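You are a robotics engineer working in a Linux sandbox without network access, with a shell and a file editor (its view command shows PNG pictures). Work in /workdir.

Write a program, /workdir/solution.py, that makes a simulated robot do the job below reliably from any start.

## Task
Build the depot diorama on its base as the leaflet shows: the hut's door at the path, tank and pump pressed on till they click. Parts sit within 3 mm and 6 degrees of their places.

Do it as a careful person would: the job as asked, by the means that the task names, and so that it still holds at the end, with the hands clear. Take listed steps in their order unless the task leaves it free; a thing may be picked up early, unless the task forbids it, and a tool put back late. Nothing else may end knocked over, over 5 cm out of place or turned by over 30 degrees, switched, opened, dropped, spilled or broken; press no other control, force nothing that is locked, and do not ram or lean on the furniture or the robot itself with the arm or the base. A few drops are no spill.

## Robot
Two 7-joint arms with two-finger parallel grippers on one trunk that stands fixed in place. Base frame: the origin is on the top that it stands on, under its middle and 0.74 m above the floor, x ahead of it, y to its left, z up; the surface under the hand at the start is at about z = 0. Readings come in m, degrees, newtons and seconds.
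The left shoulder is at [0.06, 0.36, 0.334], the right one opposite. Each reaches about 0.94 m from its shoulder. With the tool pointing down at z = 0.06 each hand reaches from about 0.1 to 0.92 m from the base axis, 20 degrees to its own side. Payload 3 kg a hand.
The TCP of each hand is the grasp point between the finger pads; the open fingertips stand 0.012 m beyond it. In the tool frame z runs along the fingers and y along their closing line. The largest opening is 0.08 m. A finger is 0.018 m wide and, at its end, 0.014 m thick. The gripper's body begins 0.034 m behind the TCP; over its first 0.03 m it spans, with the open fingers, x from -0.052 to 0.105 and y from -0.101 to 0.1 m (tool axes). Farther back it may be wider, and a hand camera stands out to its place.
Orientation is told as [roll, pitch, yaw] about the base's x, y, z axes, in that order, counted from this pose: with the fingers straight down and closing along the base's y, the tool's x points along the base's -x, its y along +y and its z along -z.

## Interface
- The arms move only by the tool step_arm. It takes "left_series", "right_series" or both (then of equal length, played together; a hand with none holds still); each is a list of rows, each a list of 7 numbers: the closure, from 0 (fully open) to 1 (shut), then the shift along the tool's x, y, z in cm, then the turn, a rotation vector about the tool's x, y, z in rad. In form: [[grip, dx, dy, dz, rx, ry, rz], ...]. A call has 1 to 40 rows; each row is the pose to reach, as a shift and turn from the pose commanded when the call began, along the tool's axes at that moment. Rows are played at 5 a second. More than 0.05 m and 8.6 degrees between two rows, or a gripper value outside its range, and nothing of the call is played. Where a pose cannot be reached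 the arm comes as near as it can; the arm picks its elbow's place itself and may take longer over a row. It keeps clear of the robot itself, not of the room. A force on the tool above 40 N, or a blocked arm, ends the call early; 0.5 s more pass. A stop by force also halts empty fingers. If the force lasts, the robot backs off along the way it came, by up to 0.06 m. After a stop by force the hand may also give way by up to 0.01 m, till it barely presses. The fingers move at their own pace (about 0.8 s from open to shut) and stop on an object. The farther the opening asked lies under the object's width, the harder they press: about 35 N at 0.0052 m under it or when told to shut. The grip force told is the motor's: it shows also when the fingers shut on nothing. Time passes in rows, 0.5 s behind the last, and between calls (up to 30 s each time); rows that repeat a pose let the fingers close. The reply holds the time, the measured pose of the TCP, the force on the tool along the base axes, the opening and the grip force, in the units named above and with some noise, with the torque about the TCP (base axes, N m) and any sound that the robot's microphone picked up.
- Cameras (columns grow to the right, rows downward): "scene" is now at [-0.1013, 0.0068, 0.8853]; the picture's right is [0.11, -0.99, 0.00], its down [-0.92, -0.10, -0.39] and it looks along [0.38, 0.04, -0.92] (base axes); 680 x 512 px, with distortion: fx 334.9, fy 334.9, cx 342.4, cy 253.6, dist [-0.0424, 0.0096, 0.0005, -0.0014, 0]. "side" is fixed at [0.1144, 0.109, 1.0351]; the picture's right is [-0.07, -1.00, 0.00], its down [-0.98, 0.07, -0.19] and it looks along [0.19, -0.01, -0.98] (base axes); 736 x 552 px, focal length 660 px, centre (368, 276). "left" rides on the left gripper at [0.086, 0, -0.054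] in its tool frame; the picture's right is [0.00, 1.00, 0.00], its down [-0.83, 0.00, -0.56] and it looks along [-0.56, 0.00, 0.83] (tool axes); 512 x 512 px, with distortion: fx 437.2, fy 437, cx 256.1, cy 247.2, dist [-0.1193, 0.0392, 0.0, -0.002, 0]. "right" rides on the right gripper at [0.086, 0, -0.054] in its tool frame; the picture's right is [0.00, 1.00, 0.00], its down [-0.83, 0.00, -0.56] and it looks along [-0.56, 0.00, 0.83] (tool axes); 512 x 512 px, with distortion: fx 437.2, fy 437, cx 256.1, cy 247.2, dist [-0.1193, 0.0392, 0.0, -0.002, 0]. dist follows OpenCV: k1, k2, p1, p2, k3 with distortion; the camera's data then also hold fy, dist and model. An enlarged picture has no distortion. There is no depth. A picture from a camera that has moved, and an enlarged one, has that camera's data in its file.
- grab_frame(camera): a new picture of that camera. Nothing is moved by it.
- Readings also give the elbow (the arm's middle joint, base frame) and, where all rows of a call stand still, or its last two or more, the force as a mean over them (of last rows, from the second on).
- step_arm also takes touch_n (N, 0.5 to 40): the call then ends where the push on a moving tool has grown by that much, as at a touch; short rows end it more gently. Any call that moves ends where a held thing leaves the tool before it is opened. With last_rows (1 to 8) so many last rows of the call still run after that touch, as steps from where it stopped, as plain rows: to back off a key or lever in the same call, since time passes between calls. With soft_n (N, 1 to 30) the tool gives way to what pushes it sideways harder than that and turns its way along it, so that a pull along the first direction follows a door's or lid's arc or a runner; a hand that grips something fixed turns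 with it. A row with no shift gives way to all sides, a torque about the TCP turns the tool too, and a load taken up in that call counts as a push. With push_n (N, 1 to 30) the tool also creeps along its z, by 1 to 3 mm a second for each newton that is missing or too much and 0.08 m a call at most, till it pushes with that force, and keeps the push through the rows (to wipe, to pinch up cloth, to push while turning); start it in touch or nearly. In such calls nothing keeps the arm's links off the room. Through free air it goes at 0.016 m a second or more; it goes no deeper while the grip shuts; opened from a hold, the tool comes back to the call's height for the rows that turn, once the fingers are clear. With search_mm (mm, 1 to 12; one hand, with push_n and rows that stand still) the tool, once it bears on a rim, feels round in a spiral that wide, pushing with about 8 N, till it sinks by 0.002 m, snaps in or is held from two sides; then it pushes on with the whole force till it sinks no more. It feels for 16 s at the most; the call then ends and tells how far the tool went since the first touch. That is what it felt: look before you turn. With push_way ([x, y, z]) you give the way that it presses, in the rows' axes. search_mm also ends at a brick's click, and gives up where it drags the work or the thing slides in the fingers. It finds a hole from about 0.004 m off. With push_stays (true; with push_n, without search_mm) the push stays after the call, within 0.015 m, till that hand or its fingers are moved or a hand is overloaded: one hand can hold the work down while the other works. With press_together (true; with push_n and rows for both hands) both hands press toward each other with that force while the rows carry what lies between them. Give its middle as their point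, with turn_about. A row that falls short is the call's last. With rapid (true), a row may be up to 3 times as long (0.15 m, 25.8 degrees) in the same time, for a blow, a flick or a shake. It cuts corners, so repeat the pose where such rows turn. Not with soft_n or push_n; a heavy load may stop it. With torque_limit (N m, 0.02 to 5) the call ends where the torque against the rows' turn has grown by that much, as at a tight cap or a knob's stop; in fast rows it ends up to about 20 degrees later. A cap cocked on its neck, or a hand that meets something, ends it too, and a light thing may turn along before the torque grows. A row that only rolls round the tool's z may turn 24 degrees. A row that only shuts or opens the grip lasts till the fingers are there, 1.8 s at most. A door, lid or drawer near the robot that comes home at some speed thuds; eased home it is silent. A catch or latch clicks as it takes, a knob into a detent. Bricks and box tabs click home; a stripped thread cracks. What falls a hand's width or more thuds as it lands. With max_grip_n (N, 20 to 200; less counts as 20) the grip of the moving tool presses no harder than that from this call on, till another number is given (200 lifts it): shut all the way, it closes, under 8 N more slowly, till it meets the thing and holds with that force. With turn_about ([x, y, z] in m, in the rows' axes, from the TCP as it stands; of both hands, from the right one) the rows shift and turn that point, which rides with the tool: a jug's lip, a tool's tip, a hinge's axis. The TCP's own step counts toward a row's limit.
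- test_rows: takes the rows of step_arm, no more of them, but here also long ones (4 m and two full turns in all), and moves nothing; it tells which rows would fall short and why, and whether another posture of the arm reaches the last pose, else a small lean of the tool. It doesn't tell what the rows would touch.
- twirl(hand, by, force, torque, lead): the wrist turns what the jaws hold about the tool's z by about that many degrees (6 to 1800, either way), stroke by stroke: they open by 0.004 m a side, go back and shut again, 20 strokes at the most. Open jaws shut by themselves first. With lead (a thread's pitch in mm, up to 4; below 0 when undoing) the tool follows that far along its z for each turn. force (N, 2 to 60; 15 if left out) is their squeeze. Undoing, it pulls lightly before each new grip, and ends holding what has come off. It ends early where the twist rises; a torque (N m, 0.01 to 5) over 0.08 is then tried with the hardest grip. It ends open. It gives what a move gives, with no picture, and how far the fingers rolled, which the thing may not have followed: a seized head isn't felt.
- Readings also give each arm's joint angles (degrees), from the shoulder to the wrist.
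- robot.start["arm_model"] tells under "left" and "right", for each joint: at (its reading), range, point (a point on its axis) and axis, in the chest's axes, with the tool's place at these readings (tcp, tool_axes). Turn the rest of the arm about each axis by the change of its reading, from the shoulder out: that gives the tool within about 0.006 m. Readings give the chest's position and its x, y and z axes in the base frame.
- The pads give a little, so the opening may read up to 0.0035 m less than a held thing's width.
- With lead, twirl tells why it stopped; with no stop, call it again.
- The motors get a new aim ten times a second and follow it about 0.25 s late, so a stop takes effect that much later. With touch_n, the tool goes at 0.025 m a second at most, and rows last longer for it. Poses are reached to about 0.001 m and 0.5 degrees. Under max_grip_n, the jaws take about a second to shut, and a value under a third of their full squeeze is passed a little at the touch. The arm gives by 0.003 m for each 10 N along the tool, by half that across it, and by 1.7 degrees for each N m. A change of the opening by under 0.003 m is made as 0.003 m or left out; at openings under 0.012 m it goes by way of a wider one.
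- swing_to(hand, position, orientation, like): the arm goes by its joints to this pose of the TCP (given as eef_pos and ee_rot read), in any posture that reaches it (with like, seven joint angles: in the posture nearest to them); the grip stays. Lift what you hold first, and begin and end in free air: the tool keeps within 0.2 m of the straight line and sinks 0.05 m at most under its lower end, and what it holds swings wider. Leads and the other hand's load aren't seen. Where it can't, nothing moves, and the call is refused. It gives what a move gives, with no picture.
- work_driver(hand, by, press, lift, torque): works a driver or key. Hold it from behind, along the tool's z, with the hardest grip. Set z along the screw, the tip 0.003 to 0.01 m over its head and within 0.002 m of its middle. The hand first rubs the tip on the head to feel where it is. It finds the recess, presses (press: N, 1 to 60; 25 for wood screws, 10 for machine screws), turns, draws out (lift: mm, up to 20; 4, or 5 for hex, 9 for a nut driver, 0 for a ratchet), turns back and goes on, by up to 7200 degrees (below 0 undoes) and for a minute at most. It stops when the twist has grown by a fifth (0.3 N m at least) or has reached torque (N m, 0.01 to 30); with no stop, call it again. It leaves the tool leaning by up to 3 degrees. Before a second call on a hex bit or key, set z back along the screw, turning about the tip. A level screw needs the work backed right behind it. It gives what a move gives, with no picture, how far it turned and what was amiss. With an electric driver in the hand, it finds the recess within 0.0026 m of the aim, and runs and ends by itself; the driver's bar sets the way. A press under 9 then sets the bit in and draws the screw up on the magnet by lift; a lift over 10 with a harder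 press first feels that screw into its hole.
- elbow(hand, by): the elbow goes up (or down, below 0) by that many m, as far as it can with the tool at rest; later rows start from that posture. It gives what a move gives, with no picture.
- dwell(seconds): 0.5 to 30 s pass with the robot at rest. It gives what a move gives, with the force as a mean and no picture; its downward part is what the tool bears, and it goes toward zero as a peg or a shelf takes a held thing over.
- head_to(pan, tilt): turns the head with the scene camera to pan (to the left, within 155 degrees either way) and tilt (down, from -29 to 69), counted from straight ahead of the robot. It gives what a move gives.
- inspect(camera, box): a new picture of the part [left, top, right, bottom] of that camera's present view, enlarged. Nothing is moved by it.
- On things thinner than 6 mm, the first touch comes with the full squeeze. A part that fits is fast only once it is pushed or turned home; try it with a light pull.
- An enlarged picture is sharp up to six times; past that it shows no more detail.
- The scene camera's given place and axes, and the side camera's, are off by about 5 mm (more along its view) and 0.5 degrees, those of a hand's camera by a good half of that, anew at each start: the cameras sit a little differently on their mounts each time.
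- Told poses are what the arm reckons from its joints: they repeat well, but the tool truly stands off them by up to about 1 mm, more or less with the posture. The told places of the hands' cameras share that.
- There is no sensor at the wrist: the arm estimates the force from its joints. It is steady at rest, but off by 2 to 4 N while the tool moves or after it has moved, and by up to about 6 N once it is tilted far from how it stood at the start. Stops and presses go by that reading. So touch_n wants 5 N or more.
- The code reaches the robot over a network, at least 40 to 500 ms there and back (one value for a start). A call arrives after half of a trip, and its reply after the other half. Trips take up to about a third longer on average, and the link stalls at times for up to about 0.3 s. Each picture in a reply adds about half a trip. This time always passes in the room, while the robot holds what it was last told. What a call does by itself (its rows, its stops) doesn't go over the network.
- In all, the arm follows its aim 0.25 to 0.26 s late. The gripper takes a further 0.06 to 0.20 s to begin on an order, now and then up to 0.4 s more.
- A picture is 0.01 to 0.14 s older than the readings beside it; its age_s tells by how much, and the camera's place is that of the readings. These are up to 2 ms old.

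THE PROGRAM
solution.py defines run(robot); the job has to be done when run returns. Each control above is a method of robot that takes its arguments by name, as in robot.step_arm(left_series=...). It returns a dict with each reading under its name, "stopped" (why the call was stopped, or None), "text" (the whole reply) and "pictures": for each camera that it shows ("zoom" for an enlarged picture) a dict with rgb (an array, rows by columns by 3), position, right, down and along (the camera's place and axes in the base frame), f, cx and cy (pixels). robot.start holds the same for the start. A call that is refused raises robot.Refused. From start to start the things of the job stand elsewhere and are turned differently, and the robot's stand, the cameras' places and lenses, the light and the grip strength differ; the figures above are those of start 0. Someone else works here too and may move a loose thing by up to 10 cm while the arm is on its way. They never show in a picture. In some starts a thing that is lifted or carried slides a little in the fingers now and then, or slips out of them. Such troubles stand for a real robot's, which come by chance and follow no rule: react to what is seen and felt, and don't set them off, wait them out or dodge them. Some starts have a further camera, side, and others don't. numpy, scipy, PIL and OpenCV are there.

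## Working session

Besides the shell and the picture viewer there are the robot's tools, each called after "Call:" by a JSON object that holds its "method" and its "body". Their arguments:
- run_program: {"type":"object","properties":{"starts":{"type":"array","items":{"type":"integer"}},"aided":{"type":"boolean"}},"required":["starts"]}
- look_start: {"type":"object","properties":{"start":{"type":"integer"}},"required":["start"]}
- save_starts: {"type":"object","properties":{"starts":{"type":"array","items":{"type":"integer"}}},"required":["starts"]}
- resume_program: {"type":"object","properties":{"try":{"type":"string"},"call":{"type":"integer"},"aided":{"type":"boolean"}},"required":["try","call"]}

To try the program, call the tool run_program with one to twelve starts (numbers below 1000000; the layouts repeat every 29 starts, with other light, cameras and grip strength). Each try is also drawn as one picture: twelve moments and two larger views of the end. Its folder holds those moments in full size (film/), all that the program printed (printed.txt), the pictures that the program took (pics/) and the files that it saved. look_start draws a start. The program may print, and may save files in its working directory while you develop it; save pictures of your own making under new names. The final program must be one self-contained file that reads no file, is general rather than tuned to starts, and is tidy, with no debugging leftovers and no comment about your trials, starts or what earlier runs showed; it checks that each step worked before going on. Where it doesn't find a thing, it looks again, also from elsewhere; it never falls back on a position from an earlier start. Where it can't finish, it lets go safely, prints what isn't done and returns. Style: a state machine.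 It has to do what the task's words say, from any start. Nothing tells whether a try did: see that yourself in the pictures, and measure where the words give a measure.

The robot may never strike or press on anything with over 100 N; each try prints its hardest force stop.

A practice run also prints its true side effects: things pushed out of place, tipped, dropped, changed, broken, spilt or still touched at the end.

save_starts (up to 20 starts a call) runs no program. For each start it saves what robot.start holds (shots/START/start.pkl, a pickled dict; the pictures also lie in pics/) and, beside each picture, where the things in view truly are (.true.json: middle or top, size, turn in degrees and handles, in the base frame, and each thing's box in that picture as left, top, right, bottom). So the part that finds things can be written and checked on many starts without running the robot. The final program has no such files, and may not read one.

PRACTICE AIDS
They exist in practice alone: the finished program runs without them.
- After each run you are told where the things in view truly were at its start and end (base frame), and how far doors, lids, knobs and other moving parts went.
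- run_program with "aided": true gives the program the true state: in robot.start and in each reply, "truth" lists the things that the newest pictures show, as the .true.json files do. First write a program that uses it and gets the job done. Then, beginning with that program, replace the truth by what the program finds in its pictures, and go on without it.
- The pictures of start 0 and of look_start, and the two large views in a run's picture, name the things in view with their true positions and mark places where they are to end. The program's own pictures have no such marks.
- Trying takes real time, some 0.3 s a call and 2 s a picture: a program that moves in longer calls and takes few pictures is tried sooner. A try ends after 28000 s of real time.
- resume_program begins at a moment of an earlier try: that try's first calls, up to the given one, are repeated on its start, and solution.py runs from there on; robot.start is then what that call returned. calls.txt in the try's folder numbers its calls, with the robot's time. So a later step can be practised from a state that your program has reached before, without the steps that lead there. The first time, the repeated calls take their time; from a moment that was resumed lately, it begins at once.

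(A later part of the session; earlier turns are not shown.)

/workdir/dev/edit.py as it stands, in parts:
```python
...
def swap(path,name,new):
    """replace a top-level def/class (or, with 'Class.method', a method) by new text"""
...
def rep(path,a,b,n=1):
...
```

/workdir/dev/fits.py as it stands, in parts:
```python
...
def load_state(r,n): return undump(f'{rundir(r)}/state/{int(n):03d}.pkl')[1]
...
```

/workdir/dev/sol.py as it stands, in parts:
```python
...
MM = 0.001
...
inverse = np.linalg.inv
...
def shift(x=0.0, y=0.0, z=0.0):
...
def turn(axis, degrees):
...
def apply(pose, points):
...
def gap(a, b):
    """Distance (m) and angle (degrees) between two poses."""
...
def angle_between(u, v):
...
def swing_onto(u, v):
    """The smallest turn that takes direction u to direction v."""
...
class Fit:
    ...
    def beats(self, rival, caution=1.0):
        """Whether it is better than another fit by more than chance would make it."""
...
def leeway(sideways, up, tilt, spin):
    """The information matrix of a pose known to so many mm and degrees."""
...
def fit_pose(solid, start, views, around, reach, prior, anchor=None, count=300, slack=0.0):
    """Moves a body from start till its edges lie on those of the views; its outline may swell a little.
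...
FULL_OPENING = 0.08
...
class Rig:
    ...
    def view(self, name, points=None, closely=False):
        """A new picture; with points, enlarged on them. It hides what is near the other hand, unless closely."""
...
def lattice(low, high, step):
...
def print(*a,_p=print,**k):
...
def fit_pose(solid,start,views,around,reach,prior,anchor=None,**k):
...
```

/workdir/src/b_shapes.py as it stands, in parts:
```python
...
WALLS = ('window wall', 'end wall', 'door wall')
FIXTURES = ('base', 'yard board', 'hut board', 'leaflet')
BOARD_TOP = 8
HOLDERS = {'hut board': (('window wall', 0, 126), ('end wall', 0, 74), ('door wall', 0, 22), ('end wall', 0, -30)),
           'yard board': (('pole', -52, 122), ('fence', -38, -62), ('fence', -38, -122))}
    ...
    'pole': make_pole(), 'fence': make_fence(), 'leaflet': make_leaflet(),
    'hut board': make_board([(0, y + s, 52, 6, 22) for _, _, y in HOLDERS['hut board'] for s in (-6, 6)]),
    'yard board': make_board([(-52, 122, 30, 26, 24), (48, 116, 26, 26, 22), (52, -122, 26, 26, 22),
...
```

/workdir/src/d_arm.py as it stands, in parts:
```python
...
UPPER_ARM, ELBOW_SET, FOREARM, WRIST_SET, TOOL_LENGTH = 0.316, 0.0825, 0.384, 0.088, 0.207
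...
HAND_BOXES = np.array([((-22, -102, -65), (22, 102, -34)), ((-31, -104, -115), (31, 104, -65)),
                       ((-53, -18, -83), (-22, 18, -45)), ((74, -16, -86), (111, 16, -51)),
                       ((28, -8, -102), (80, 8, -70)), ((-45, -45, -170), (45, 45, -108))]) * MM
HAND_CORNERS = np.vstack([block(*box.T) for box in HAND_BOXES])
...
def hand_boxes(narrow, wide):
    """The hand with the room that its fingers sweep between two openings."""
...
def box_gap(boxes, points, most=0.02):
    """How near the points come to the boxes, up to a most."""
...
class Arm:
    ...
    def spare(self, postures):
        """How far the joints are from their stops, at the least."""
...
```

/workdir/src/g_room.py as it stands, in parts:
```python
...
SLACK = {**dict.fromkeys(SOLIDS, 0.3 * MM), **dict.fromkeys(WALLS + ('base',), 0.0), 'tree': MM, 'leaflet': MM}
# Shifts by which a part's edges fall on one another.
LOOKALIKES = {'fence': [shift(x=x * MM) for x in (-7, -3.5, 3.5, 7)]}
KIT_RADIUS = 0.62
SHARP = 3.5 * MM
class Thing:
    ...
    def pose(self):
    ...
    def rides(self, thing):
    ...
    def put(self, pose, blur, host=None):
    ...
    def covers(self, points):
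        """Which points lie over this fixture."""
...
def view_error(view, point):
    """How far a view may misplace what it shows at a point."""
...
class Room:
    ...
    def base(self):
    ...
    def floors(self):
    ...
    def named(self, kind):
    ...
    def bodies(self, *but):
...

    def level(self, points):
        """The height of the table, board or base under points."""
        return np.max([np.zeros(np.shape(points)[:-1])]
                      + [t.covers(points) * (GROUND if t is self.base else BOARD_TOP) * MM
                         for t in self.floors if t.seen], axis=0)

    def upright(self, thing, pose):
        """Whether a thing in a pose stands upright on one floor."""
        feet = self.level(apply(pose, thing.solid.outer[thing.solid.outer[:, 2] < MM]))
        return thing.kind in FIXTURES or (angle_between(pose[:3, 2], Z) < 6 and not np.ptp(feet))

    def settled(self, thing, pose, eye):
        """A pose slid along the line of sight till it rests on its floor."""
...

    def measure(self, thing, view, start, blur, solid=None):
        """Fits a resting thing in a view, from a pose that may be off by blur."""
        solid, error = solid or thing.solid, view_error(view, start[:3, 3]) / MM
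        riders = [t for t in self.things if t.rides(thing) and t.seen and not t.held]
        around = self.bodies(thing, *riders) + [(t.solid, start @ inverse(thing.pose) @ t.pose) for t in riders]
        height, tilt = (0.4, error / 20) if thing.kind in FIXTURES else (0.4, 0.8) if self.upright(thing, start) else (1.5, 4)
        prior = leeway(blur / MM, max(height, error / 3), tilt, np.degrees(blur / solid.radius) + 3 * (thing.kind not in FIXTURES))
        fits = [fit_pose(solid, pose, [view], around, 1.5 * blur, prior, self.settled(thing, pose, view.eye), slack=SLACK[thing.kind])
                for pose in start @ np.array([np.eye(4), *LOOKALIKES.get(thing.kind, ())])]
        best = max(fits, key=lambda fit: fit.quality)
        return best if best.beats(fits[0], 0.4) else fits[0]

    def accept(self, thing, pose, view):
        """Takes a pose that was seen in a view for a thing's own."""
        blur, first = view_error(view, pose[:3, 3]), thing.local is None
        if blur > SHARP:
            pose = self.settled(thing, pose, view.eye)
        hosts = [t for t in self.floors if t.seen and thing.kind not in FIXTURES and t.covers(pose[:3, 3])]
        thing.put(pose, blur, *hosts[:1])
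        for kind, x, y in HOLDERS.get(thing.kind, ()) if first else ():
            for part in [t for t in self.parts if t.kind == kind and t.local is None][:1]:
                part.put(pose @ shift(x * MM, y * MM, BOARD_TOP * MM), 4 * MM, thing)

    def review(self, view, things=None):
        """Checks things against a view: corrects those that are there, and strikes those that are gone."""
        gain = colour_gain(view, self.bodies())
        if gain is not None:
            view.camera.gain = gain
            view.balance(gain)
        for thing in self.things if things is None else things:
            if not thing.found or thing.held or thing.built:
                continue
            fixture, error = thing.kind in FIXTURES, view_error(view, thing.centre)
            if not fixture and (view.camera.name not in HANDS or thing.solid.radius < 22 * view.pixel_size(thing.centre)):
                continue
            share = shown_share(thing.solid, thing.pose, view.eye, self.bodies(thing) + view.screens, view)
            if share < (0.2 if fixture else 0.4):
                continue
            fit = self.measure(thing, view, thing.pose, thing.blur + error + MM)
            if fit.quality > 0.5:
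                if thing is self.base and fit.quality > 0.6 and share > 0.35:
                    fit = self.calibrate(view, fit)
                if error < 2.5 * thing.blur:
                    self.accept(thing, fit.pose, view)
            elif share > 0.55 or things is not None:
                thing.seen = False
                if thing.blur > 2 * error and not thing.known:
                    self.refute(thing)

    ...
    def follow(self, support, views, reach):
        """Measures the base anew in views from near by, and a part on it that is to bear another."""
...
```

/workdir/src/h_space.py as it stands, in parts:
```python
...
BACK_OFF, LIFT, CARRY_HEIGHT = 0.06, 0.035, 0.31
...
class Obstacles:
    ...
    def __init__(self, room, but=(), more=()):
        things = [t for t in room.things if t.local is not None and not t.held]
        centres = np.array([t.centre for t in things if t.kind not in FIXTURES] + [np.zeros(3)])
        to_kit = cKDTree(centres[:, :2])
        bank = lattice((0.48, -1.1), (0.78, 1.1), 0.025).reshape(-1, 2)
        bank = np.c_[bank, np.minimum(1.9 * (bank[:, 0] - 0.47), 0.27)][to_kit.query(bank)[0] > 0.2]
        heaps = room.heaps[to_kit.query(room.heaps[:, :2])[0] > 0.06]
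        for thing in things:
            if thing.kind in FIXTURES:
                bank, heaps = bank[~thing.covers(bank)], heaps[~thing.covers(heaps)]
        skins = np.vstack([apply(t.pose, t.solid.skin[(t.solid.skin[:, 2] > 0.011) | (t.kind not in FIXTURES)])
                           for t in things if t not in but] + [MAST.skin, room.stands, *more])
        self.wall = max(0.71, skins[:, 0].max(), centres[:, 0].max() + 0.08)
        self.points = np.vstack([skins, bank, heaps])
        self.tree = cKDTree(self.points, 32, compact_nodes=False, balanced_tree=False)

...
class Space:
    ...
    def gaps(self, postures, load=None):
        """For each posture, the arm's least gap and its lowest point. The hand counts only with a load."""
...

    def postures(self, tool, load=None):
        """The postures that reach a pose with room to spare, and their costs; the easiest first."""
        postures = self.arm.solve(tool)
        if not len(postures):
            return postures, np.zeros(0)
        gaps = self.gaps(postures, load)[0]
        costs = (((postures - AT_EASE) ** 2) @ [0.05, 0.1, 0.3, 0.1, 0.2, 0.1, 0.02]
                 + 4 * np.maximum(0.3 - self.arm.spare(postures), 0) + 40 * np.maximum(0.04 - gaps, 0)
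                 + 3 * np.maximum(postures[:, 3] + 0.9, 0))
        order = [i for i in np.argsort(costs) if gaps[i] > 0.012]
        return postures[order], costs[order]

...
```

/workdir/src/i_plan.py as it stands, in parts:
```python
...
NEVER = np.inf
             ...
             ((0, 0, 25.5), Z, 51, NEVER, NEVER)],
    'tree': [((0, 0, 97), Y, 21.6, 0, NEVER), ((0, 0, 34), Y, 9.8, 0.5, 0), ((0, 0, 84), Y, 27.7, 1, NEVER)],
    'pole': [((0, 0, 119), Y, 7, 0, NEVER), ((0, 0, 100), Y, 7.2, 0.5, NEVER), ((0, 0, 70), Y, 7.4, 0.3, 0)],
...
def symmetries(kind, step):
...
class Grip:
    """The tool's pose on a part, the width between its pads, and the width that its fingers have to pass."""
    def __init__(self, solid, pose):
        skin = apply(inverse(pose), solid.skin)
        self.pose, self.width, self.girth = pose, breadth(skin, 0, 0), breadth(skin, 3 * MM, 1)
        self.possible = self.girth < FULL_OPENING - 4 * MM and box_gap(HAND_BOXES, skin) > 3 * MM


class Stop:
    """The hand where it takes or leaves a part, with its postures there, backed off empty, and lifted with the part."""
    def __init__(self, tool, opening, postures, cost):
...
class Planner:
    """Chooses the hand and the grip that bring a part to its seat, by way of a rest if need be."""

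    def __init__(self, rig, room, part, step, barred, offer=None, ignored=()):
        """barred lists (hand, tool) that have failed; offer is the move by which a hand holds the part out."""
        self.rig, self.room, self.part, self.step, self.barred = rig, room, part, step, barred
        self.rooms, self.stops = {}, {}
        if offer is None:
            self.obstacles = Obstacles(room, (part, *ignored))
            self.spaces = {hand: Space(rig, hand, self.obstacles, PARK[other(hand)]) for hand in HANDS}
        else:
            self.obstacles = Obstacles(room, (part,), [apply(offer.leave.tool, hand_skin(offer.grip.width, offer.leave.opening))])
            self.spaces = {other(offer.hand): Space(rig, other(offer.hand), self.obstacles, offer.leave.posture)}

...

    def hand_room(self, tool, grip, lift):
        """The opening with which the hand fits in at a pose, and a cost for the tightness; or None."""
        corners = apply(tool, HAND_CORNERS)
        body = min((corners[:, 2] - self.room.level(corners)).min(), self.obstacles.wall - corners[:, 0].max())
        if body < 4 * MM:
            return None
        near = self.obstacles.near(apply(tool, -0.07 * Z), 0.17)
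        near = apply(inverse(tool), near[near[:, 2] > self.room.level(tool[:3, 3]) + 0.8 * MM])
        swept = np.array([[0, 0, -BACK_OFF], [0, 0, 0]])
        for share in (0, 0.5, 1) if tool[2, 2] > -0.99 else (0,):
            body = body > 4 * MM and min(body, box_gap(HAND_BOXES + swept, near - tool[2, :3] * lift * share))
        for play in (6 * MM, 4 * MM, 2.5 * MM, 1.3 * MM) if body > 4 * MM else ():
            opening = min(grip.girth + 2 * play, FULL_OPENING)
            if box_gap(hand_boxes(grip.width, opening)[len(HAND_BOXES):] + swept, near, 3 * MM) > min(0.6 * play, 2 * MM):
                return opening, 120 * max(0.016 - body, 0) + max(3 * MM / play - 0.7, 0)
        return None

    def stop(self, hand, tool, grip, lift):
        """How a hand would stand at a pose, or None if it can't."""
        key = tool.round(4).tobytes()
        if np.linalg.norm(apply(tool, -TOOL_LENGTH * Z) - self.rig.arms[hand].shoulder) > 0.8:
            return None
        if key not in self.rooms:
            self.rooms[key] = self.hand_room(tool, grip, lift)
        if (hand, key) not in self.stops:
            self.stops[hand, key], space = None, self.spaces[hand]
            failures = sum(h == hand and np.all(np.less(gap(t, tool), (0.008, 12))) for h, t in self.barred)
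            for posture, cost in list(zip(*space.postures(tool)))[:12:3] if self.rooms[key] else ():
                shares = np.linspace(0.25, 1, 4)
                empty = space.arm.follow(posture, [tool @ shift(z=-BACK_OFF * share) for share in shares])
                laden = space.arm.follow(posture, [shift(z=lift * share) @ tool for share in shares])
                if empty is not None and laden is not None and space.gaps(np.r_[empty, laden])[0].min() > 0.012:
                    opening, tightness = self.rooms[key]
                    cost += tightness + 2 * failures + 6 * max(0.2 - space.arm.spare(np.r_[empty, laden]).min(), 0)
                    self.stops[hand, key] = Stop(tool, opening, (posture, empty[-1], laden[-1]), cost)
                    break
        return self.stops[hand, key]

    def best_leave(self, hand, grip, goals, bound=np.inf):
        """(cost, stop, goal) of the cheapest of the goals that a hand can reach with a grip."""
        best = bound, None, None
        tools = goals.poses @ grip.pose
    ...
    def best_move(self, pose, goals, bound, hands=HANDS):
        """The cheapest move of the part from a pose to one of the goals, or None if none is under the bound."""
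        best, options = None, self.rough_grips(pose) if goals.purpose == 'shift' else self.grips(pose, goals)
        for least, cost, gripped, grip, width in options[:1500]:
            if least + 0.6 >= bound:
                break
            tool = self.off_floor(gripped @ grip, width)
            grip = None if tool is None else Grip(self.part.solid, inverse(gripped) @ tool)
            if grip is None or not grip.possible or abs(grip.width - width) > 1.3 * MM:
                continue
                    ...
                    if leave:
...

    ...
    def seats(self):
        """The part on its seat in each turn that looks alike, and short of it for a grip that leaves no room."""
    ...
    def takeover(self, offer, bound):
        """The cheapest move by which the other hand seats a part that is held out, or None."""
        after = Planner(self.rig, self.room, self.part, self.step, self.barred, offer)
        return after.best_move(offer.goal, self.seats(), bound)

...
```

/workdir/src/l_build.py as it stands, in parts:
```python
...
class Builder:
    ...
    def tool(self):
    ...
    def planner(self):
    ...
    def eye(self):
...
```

```bash
cd /workdir && cat > dev/tmp0.py <<'EOF'
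from edit import *
B='/workdir/src/b_shapes.py';P='/workdir/src/i_plan.py';K='/workdir/src/k_crew.py';G='/workdir/src/g_room.py';L='/workdir/src/l_build.py';H='/workdir/src/h_space.py'
rep(B,"(0, y + s, 52, 6, 22) for _, _, y in HOLDERS['hut board'] for s in (-6, 6)","(0, y + s, 50, 6, 20.4) for _, _, y in HOLDERS['hut board'] for s in (-6.3, 6.3)")
# room
rep(G,'''# Shifts by which a part's edges fall on one another.
LOOKALIKES = {'fence': [shift(x=x * MM) for x in (-7, -3.5, 3.5, 7)]}
''','''# Poses that a fit doesn't find by itself: a lean in a holder, and a shift by which edges fall on one another.
LEANS = [turn(X, angle) for angle in (-6, 6)]
VARIANTS = {**dict.fromkeys(WALLS + ('pole',), LEANS), 'fence': LEANS + [shift(x=x * MM) for x in (-7, -3.5, 3.5, 7)]}
''')
rep(G,"angle_between(pose[:3, 2], Z) < 6 and","angle_between(pose[:3, 2], Z) < 4 and")
swap(G,'Room.measure','''
    def measure(self, thing, view, start, blur, solid=None):
        """Fits a resting thing in a view, from a pose that may be off by blur."""
        def fitted(pose):
            height, tilt = (0.4, error / 20) if fixture else (0.4, 1) if self.upright(thing, pose) else (1.5, 4)
            prior = leeway(blur / MM, max(height, error / 3), tilt, np.degrees(blur / solid.radius) + 3 * (not fixture))
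            resting = self.settled(thing, pose, view.eye)
            return fit_pose(solid, pose, [view], around, 1.5 * blur, prior, resting, slack=SLACK[thing.kind])

        solid, error, fixture = solid or thing.solid, view_error(view, start[:3, 3]) / MM, thing.kind in FIXTURES
        riders = [t for t in self.things if t.rides(thing) and t.seen and not t.held]
        around = self.bodies(thing, *riders) + [(t.solid, start @ inverse(thing.pose) @ t.pose) for t in riders]
        fits = [fitted(start @ variant) for variant in (np.eye(4), *VARIANTS.get(thing.kind, ()))]
        best = max(fits, key=lambda fit: fit.quality)
        return best if best.beats(fits[0], 0.4) else fits[0]
''')
rep(G,"""        hosts = [t for t in self.floors if t.seen and thing.kind not in FIXTURES and t.covers(pose[:3, 3])]
        thing.put(pose, blur, *hosts[:1])
""","""        on_base = self.base.seen and thing.kind not in FIXTURES and self.base.covers(pose[:3, 3])
        thing.put(pose, blur, self.base if on_base else None)
""")
rep(G,'''    def review(self, view, things=None):''','''    def review(self, view):''')
rep(G,"for thing in self.things if things is None else things:","for thing in self.things:")
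rep(G,"elif share > 0.55 or things is not None:","elif share > 0.55 and not (fixture and thing.known and fit.quality > 0.4):")
swap(G,'Room.seated','''
    def seated(self, part, step, views):
        """Fits a part that should stand in its seat, or in the way to it. The first view shows its support."""
        support = self.named(step.support)
        self.follow(support, views[:1], 3 * MM)
        seat = min(support.pose @ step.seat @ symmetries(part.kind, 15), key=lambda pose: gap(pose, part.pose)[1])
        fits = [fit_pose(part.solid, start, views, self.bodies(part), 3 * MM, leeway(0.6, free, 1, 1.5),
                         slack=SLACK[part.kind])
                for start, free in ((seat, 1), (shift(z=part.pose[2, 3] - seat[2, 3]) @ seat, 4))]
        fit = fits[int(fits[1].quality > fits[0].quality + 0.03)]
        if fit.quality > 0.45:
            part.put(fit.pose, MM, support)
        return fit
''')
rep(G,'''    def level(self, points):''','''    def wall(self):
        """A frame on the wall behind the kit, with y into it. The leaflet's back is at it, and the boards face it."""
        leaflet, boards = self.named('leaflet'), self.floors[1:]
        if leaflet.local is None:
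            return shift(x=0.66) @ turn(Z, -90)
        ahead = sum(t.pose[:3, 1] * np.sign(t.pose[0, 1]) for t in (leaflet, *boards) if t.local is not None)
        return shift(*apply(leaflet.pose, leaflet.solid.high[1] * Y)) @ swing_onto(Y, ahead * [1, 1, 0])

    def level(self, points):''')
rep(H,'''        self.wall = max(0.71, skins[:, 0].max(), centres[:, 0].max() + 0.08)
''','')
rep(H,'''        bank = lattice((0.48, -1.1), (0.78, 1.1), 0.025).reshape(-1, 2)
        bank = np.c_[bank, np.minimum(1.9 * (bank[:, 0] - 0.47), 0.27)][to_kit.query(bank)[0] > 0.2]
''','''        self.wall = room.wall()
        bank = lattice((-1.2, -0.225), (1.6, 0.01), 0.025).reshape(-1, 2)
        bank = apply(self.wall, np.c_[bank, np.minimum(1.9 * (bank[:, 1] + 0.235), 0.27)])
        bank = bank[to_kit.query(bank[:, :2])[0] > 0.2]
''')
swap(H,'Obstacles.distance','''
    def to_wall(self, points):
        """How far points are before the wall, allowing for its heading to be a little off."""
        local = apply(inverse(self.wall), points)
        return -local[..., 1] - 0.04 * np.abs(local[..., 0])

    def distance(self, points):
        nearest = self.tree.query(points, distance_upper_bound=0.12)[0]
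        return np.minimum.reduce([nearest, points[..., 2] - BOARD_TOP * MM, self.to_wall(points)])
''')
# planner
rep(P,"self.obstacles.wall - corners[:, 0].max())","self.obstacles.to_wall(corners).min())")
rep(P,"""    'tree': [((0, 0, 97), Y, 21.6, 0, NEVER), ((0, 0, 34), Y, 9.8, 0.5, 0), ((0, 0, 84), Y, 27.7, 1, NEVER)],""",
"""    'tree': [((0, 0, 99.5), Y, 21.6, 0, 0.5), ((0, 0, 27), Y, 9.8, 1, 0), ((0, 0, 12), Y, 9.8, NEVER, 0.5)],""")
rep(P,"abs(grip.width - width) > 1.3 * MM:","abs(grip.width - width) > max(1.3 * MM, 3 * SLACK[self.part.kind]):")
rep(P,'''        self.possible = self.girth < FULL_OPENING - 4 * MM and box_gap(HAND_BOXES, skin) > 3 * MM
''','''        shanks = hand_boxes(self.width, self.width)[[-5, -4, -2, -1]]
        self.possible = self.girth < FULL_OPENING - 4 * MM and box_gap(HAND_BOXES, skin) > 3 * MM and box_gap(shanks, skin) > 0
''')
rep(P,'''    def __init__(self, rig, room, part, step, barred, offer=None, ignored=()):
        """barred lists (hand, tool) that have failed; offer is the move by which a hand holds the part out."""
        self.rig, self.room, self.part, self.step, self.barred = rig, room, part, step, barred
''','''    def __init__(self, rig, room, part, step, barred, offer=None, ignored=(), caution=1.0):
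        """barred lists (hand, tool) that have failed; offer is the move by which a hand holds the part out.

        caution scales the margins that the arm and the hand keep.
        """
        self.rig, self.room, self.part, self.step, self.barred, self.caution = rig, room, part, step, barred, caution
''')
swap(P,'Planner.hand_room','''
    def hand_room(self, tool, grip, lift):
        """The opening with which the hand fits in at a pose, and a cost for the tightness; or None."""
        corners, least = apply(tool, HAND_CORNERS), 4 * MM * self.caution
        body = min((corners[:, 2] - self.room.level(corners)).min(), self.obstacles.to_wall(corners).min())
        if body < least:
            return None
        near = self.obstacles.near(apply(tool, -0.07 * Z), 0.17)
        near = apply(inverse(tool), near[near[:, 2] > self.room.level(tool[:3, 3]) + 0.8 * MM])
        swept = np.array([[0, 0, -BACK_OFF], [0, 0, 0]])
        for share in (0, 0.5, 1) if tool[2, 2] > -0.99 else (0,):
            body = body > least and min(body, box_gap(HAND_BOXES + swept, near - tool[2, :3] * lift * share))
        for play in (6 * MM, 4 * MM, 2.5 * MM, 1.3 * MM) if body > least else ():
            opening = min(grip.girth + 2 * play, FULL_OPENING)
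            fingers = hand_boxes(grip.width, opening)[len(HAND_BOXES):] + swept
            if box_gap(fingers, near, 3 * MM) > min(0.6 * play, 2 * MM) * self.caution:
                return opening, 120 * max(0.016 - body, 0) + max(3 * MM / play - 0.7, 0)
        return None
''')
swap(P,'Planner.stop','''
    def stop(self, hand, tool, grip, lift):
        """How a hand would stand at a pose, or None if it can't."""
        key, lift = tool.round(4).tobytes(), lift - LIFT * (1 - self.caution)
        if np.linalg.norm(apply(tool, -TOOL_LENGTH * Z) - self.rig.arms[hand].shoulder) > 0.8:
            return None
        if key not in self.rooms:
            self.rooms[key] = self.hand_room(tool, grip, lift)
        if (hand, key) not in self.stops:
            self.stops[hand, key] = self.rooms[key] and self.stand(hand, tool, lift, *self.rooms[key])
        return self.stops[hand, key]

    def stand(self, hand, tool, lift, opening, tightness):
        """The stop at a pose in the easiest posture from which the arm can back off and lift, or None."""
        space, shares = self.spaces[hand], np.linspace(0.25, 1, 4)
        failures = sum(h == hand and np.all(np.less(gap(t, tool), (0.008, 12))) for h, t in self.barred)
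        for posture, cost in list(zip(*space.postures(tool, least=0.012 * self.caution)))[:12:int(3 * self.caution)]:
            empty = space.arm.follow(posture, [tool @ shift(z=-BACK_OFF * share) for share in shares])
            laden = space.arm.follow(posture, [shift(z=lift * share) @ tool for share in shares])
            if empty is not None and laden is not None and space.gaps(np.r_[empty, laden])[0].min() > 0.012 * self.caution:
                cost += tightness + 2 * failures + 6 * max(0.2 - space.arm.spare(np.r_[empty, laden]).min(), 0)
                return Stop(tool, opening, (posture, empty[-1], laden[-1]), cost)
        return None
''')
rep(H,"def postures(self, tool, load=None):","def postures(self, tool, load=None, least=0.012):")
rep(H,"if gaps[i] > 0.012]","if gaps[i] > least]")
rep(P,"after = Planner(self.rig, self.room, self.part, self.step, self.barred, offer)","after = Planner(self.rig, self.room, self.part, self.step, self.barred, offer, caution=self.caution)")
EOF
python3 dev/tmp0.py; sed -n '/def follow/,/^def own_room/p' src/d_arm.py; cd dev; python3 build.py; cat > tmp1.py <<'EOF'
from why3 import *
for a in (('13',48),('11',143)):
  for c in (1,.75,.5):
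    b=load_state(*a);pl=b.planner();pl.caution=c;g=Grip(b.part.solid,inverse(b.in_hand));G=pl.seats();T=G.poses[1]@g.pose;sp=pl.spaces[b.hand];o=[]
    for q in sp.postures(T,least=.012*c)[0][:6]:
        e=sp.arm.follow(q,[T@shift(z=-BACK_OFF*s) for s in(.25,.5,.75,1)]);l=sp.arm.follow(q,[shift(z=(G.lift-LIFT*(1-c))*s)@T for s in(.25,.5,.75,1)]);o.append([None if x is None else round(sp.gaps(x)[0].min()*1000) for x in(e,l)])
    print(a,c,o,pl.best_leave(b.hand,g,G)[0])
EOF
python3 tmp1.py
```

```text
    def follow(self, posture, tools):
        """The postures along which the arm passes these poses from a posture, or None."""
        passed = []
        for tool in tools:
            before = posture
            for _ in range(12):
                frames = self.frames(posture)[0]
                error = offset_from(tool, frames[-1], np.zeros(3))
                if np.abs(error).max() < 1e-4:
                    break
                axes = frames[1:8, :3, 2]
                jacobian = np.c_[np.cross(axes, frames[-1, :3, 3] - frames[1:8, :3, 3]), axes].T
                ease = np.clip(np.minimum(posture - self.low, self.high - posture) / 0.25, 0.02, 1) ** 2
                step = ease * (jacobian.T @ np.linalg.solve((jacobian * ease) @ jacobian.T + 1e-6 * np.eye(6), error))
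                posture = np.clip(posture + step, self.low, self.high)
            else:
                return None
            if np.abs(posture - before).max() > 0.5:
                return None
            passed.append(posture)
        return np.array(passed)


def own_room(balls):
('13', 48) 1 [[None, None], [89, None], [None, None], [89, None], [None, None], [64, None]] inf
('13', 48) 0.75 [[None, None], [89, None], [None, None], [89, None], [None, None], [64, None]] 4.116418881015451
('13', 48) 0.5 [[None, None], [89, 89], [None, None], [89, 89], [None, None], [64, 61]] 3.6859720537647704
('11', 143) 1 [] inf
('11', 143) 0.75 [] 2.5608320693026614
('11', 143) 0.5 [] 2.5608320693026614
```

```bash
cd /workdir; wc -l src/*.py
```

```text
    88 src/a_head.py
   329 src/b_shapes.py
   234 src/c_vision.py
   175 src/d_arm.py
   131 src/e_rig.py
   182 src/f_search.py
   269 src/g_room.py
   183 src/h_space.py
   368 src/i_plan.py
    78 src/j_steps.py
   204 src/k_crew.py
   402 src/l_build.py
  2643 total
```

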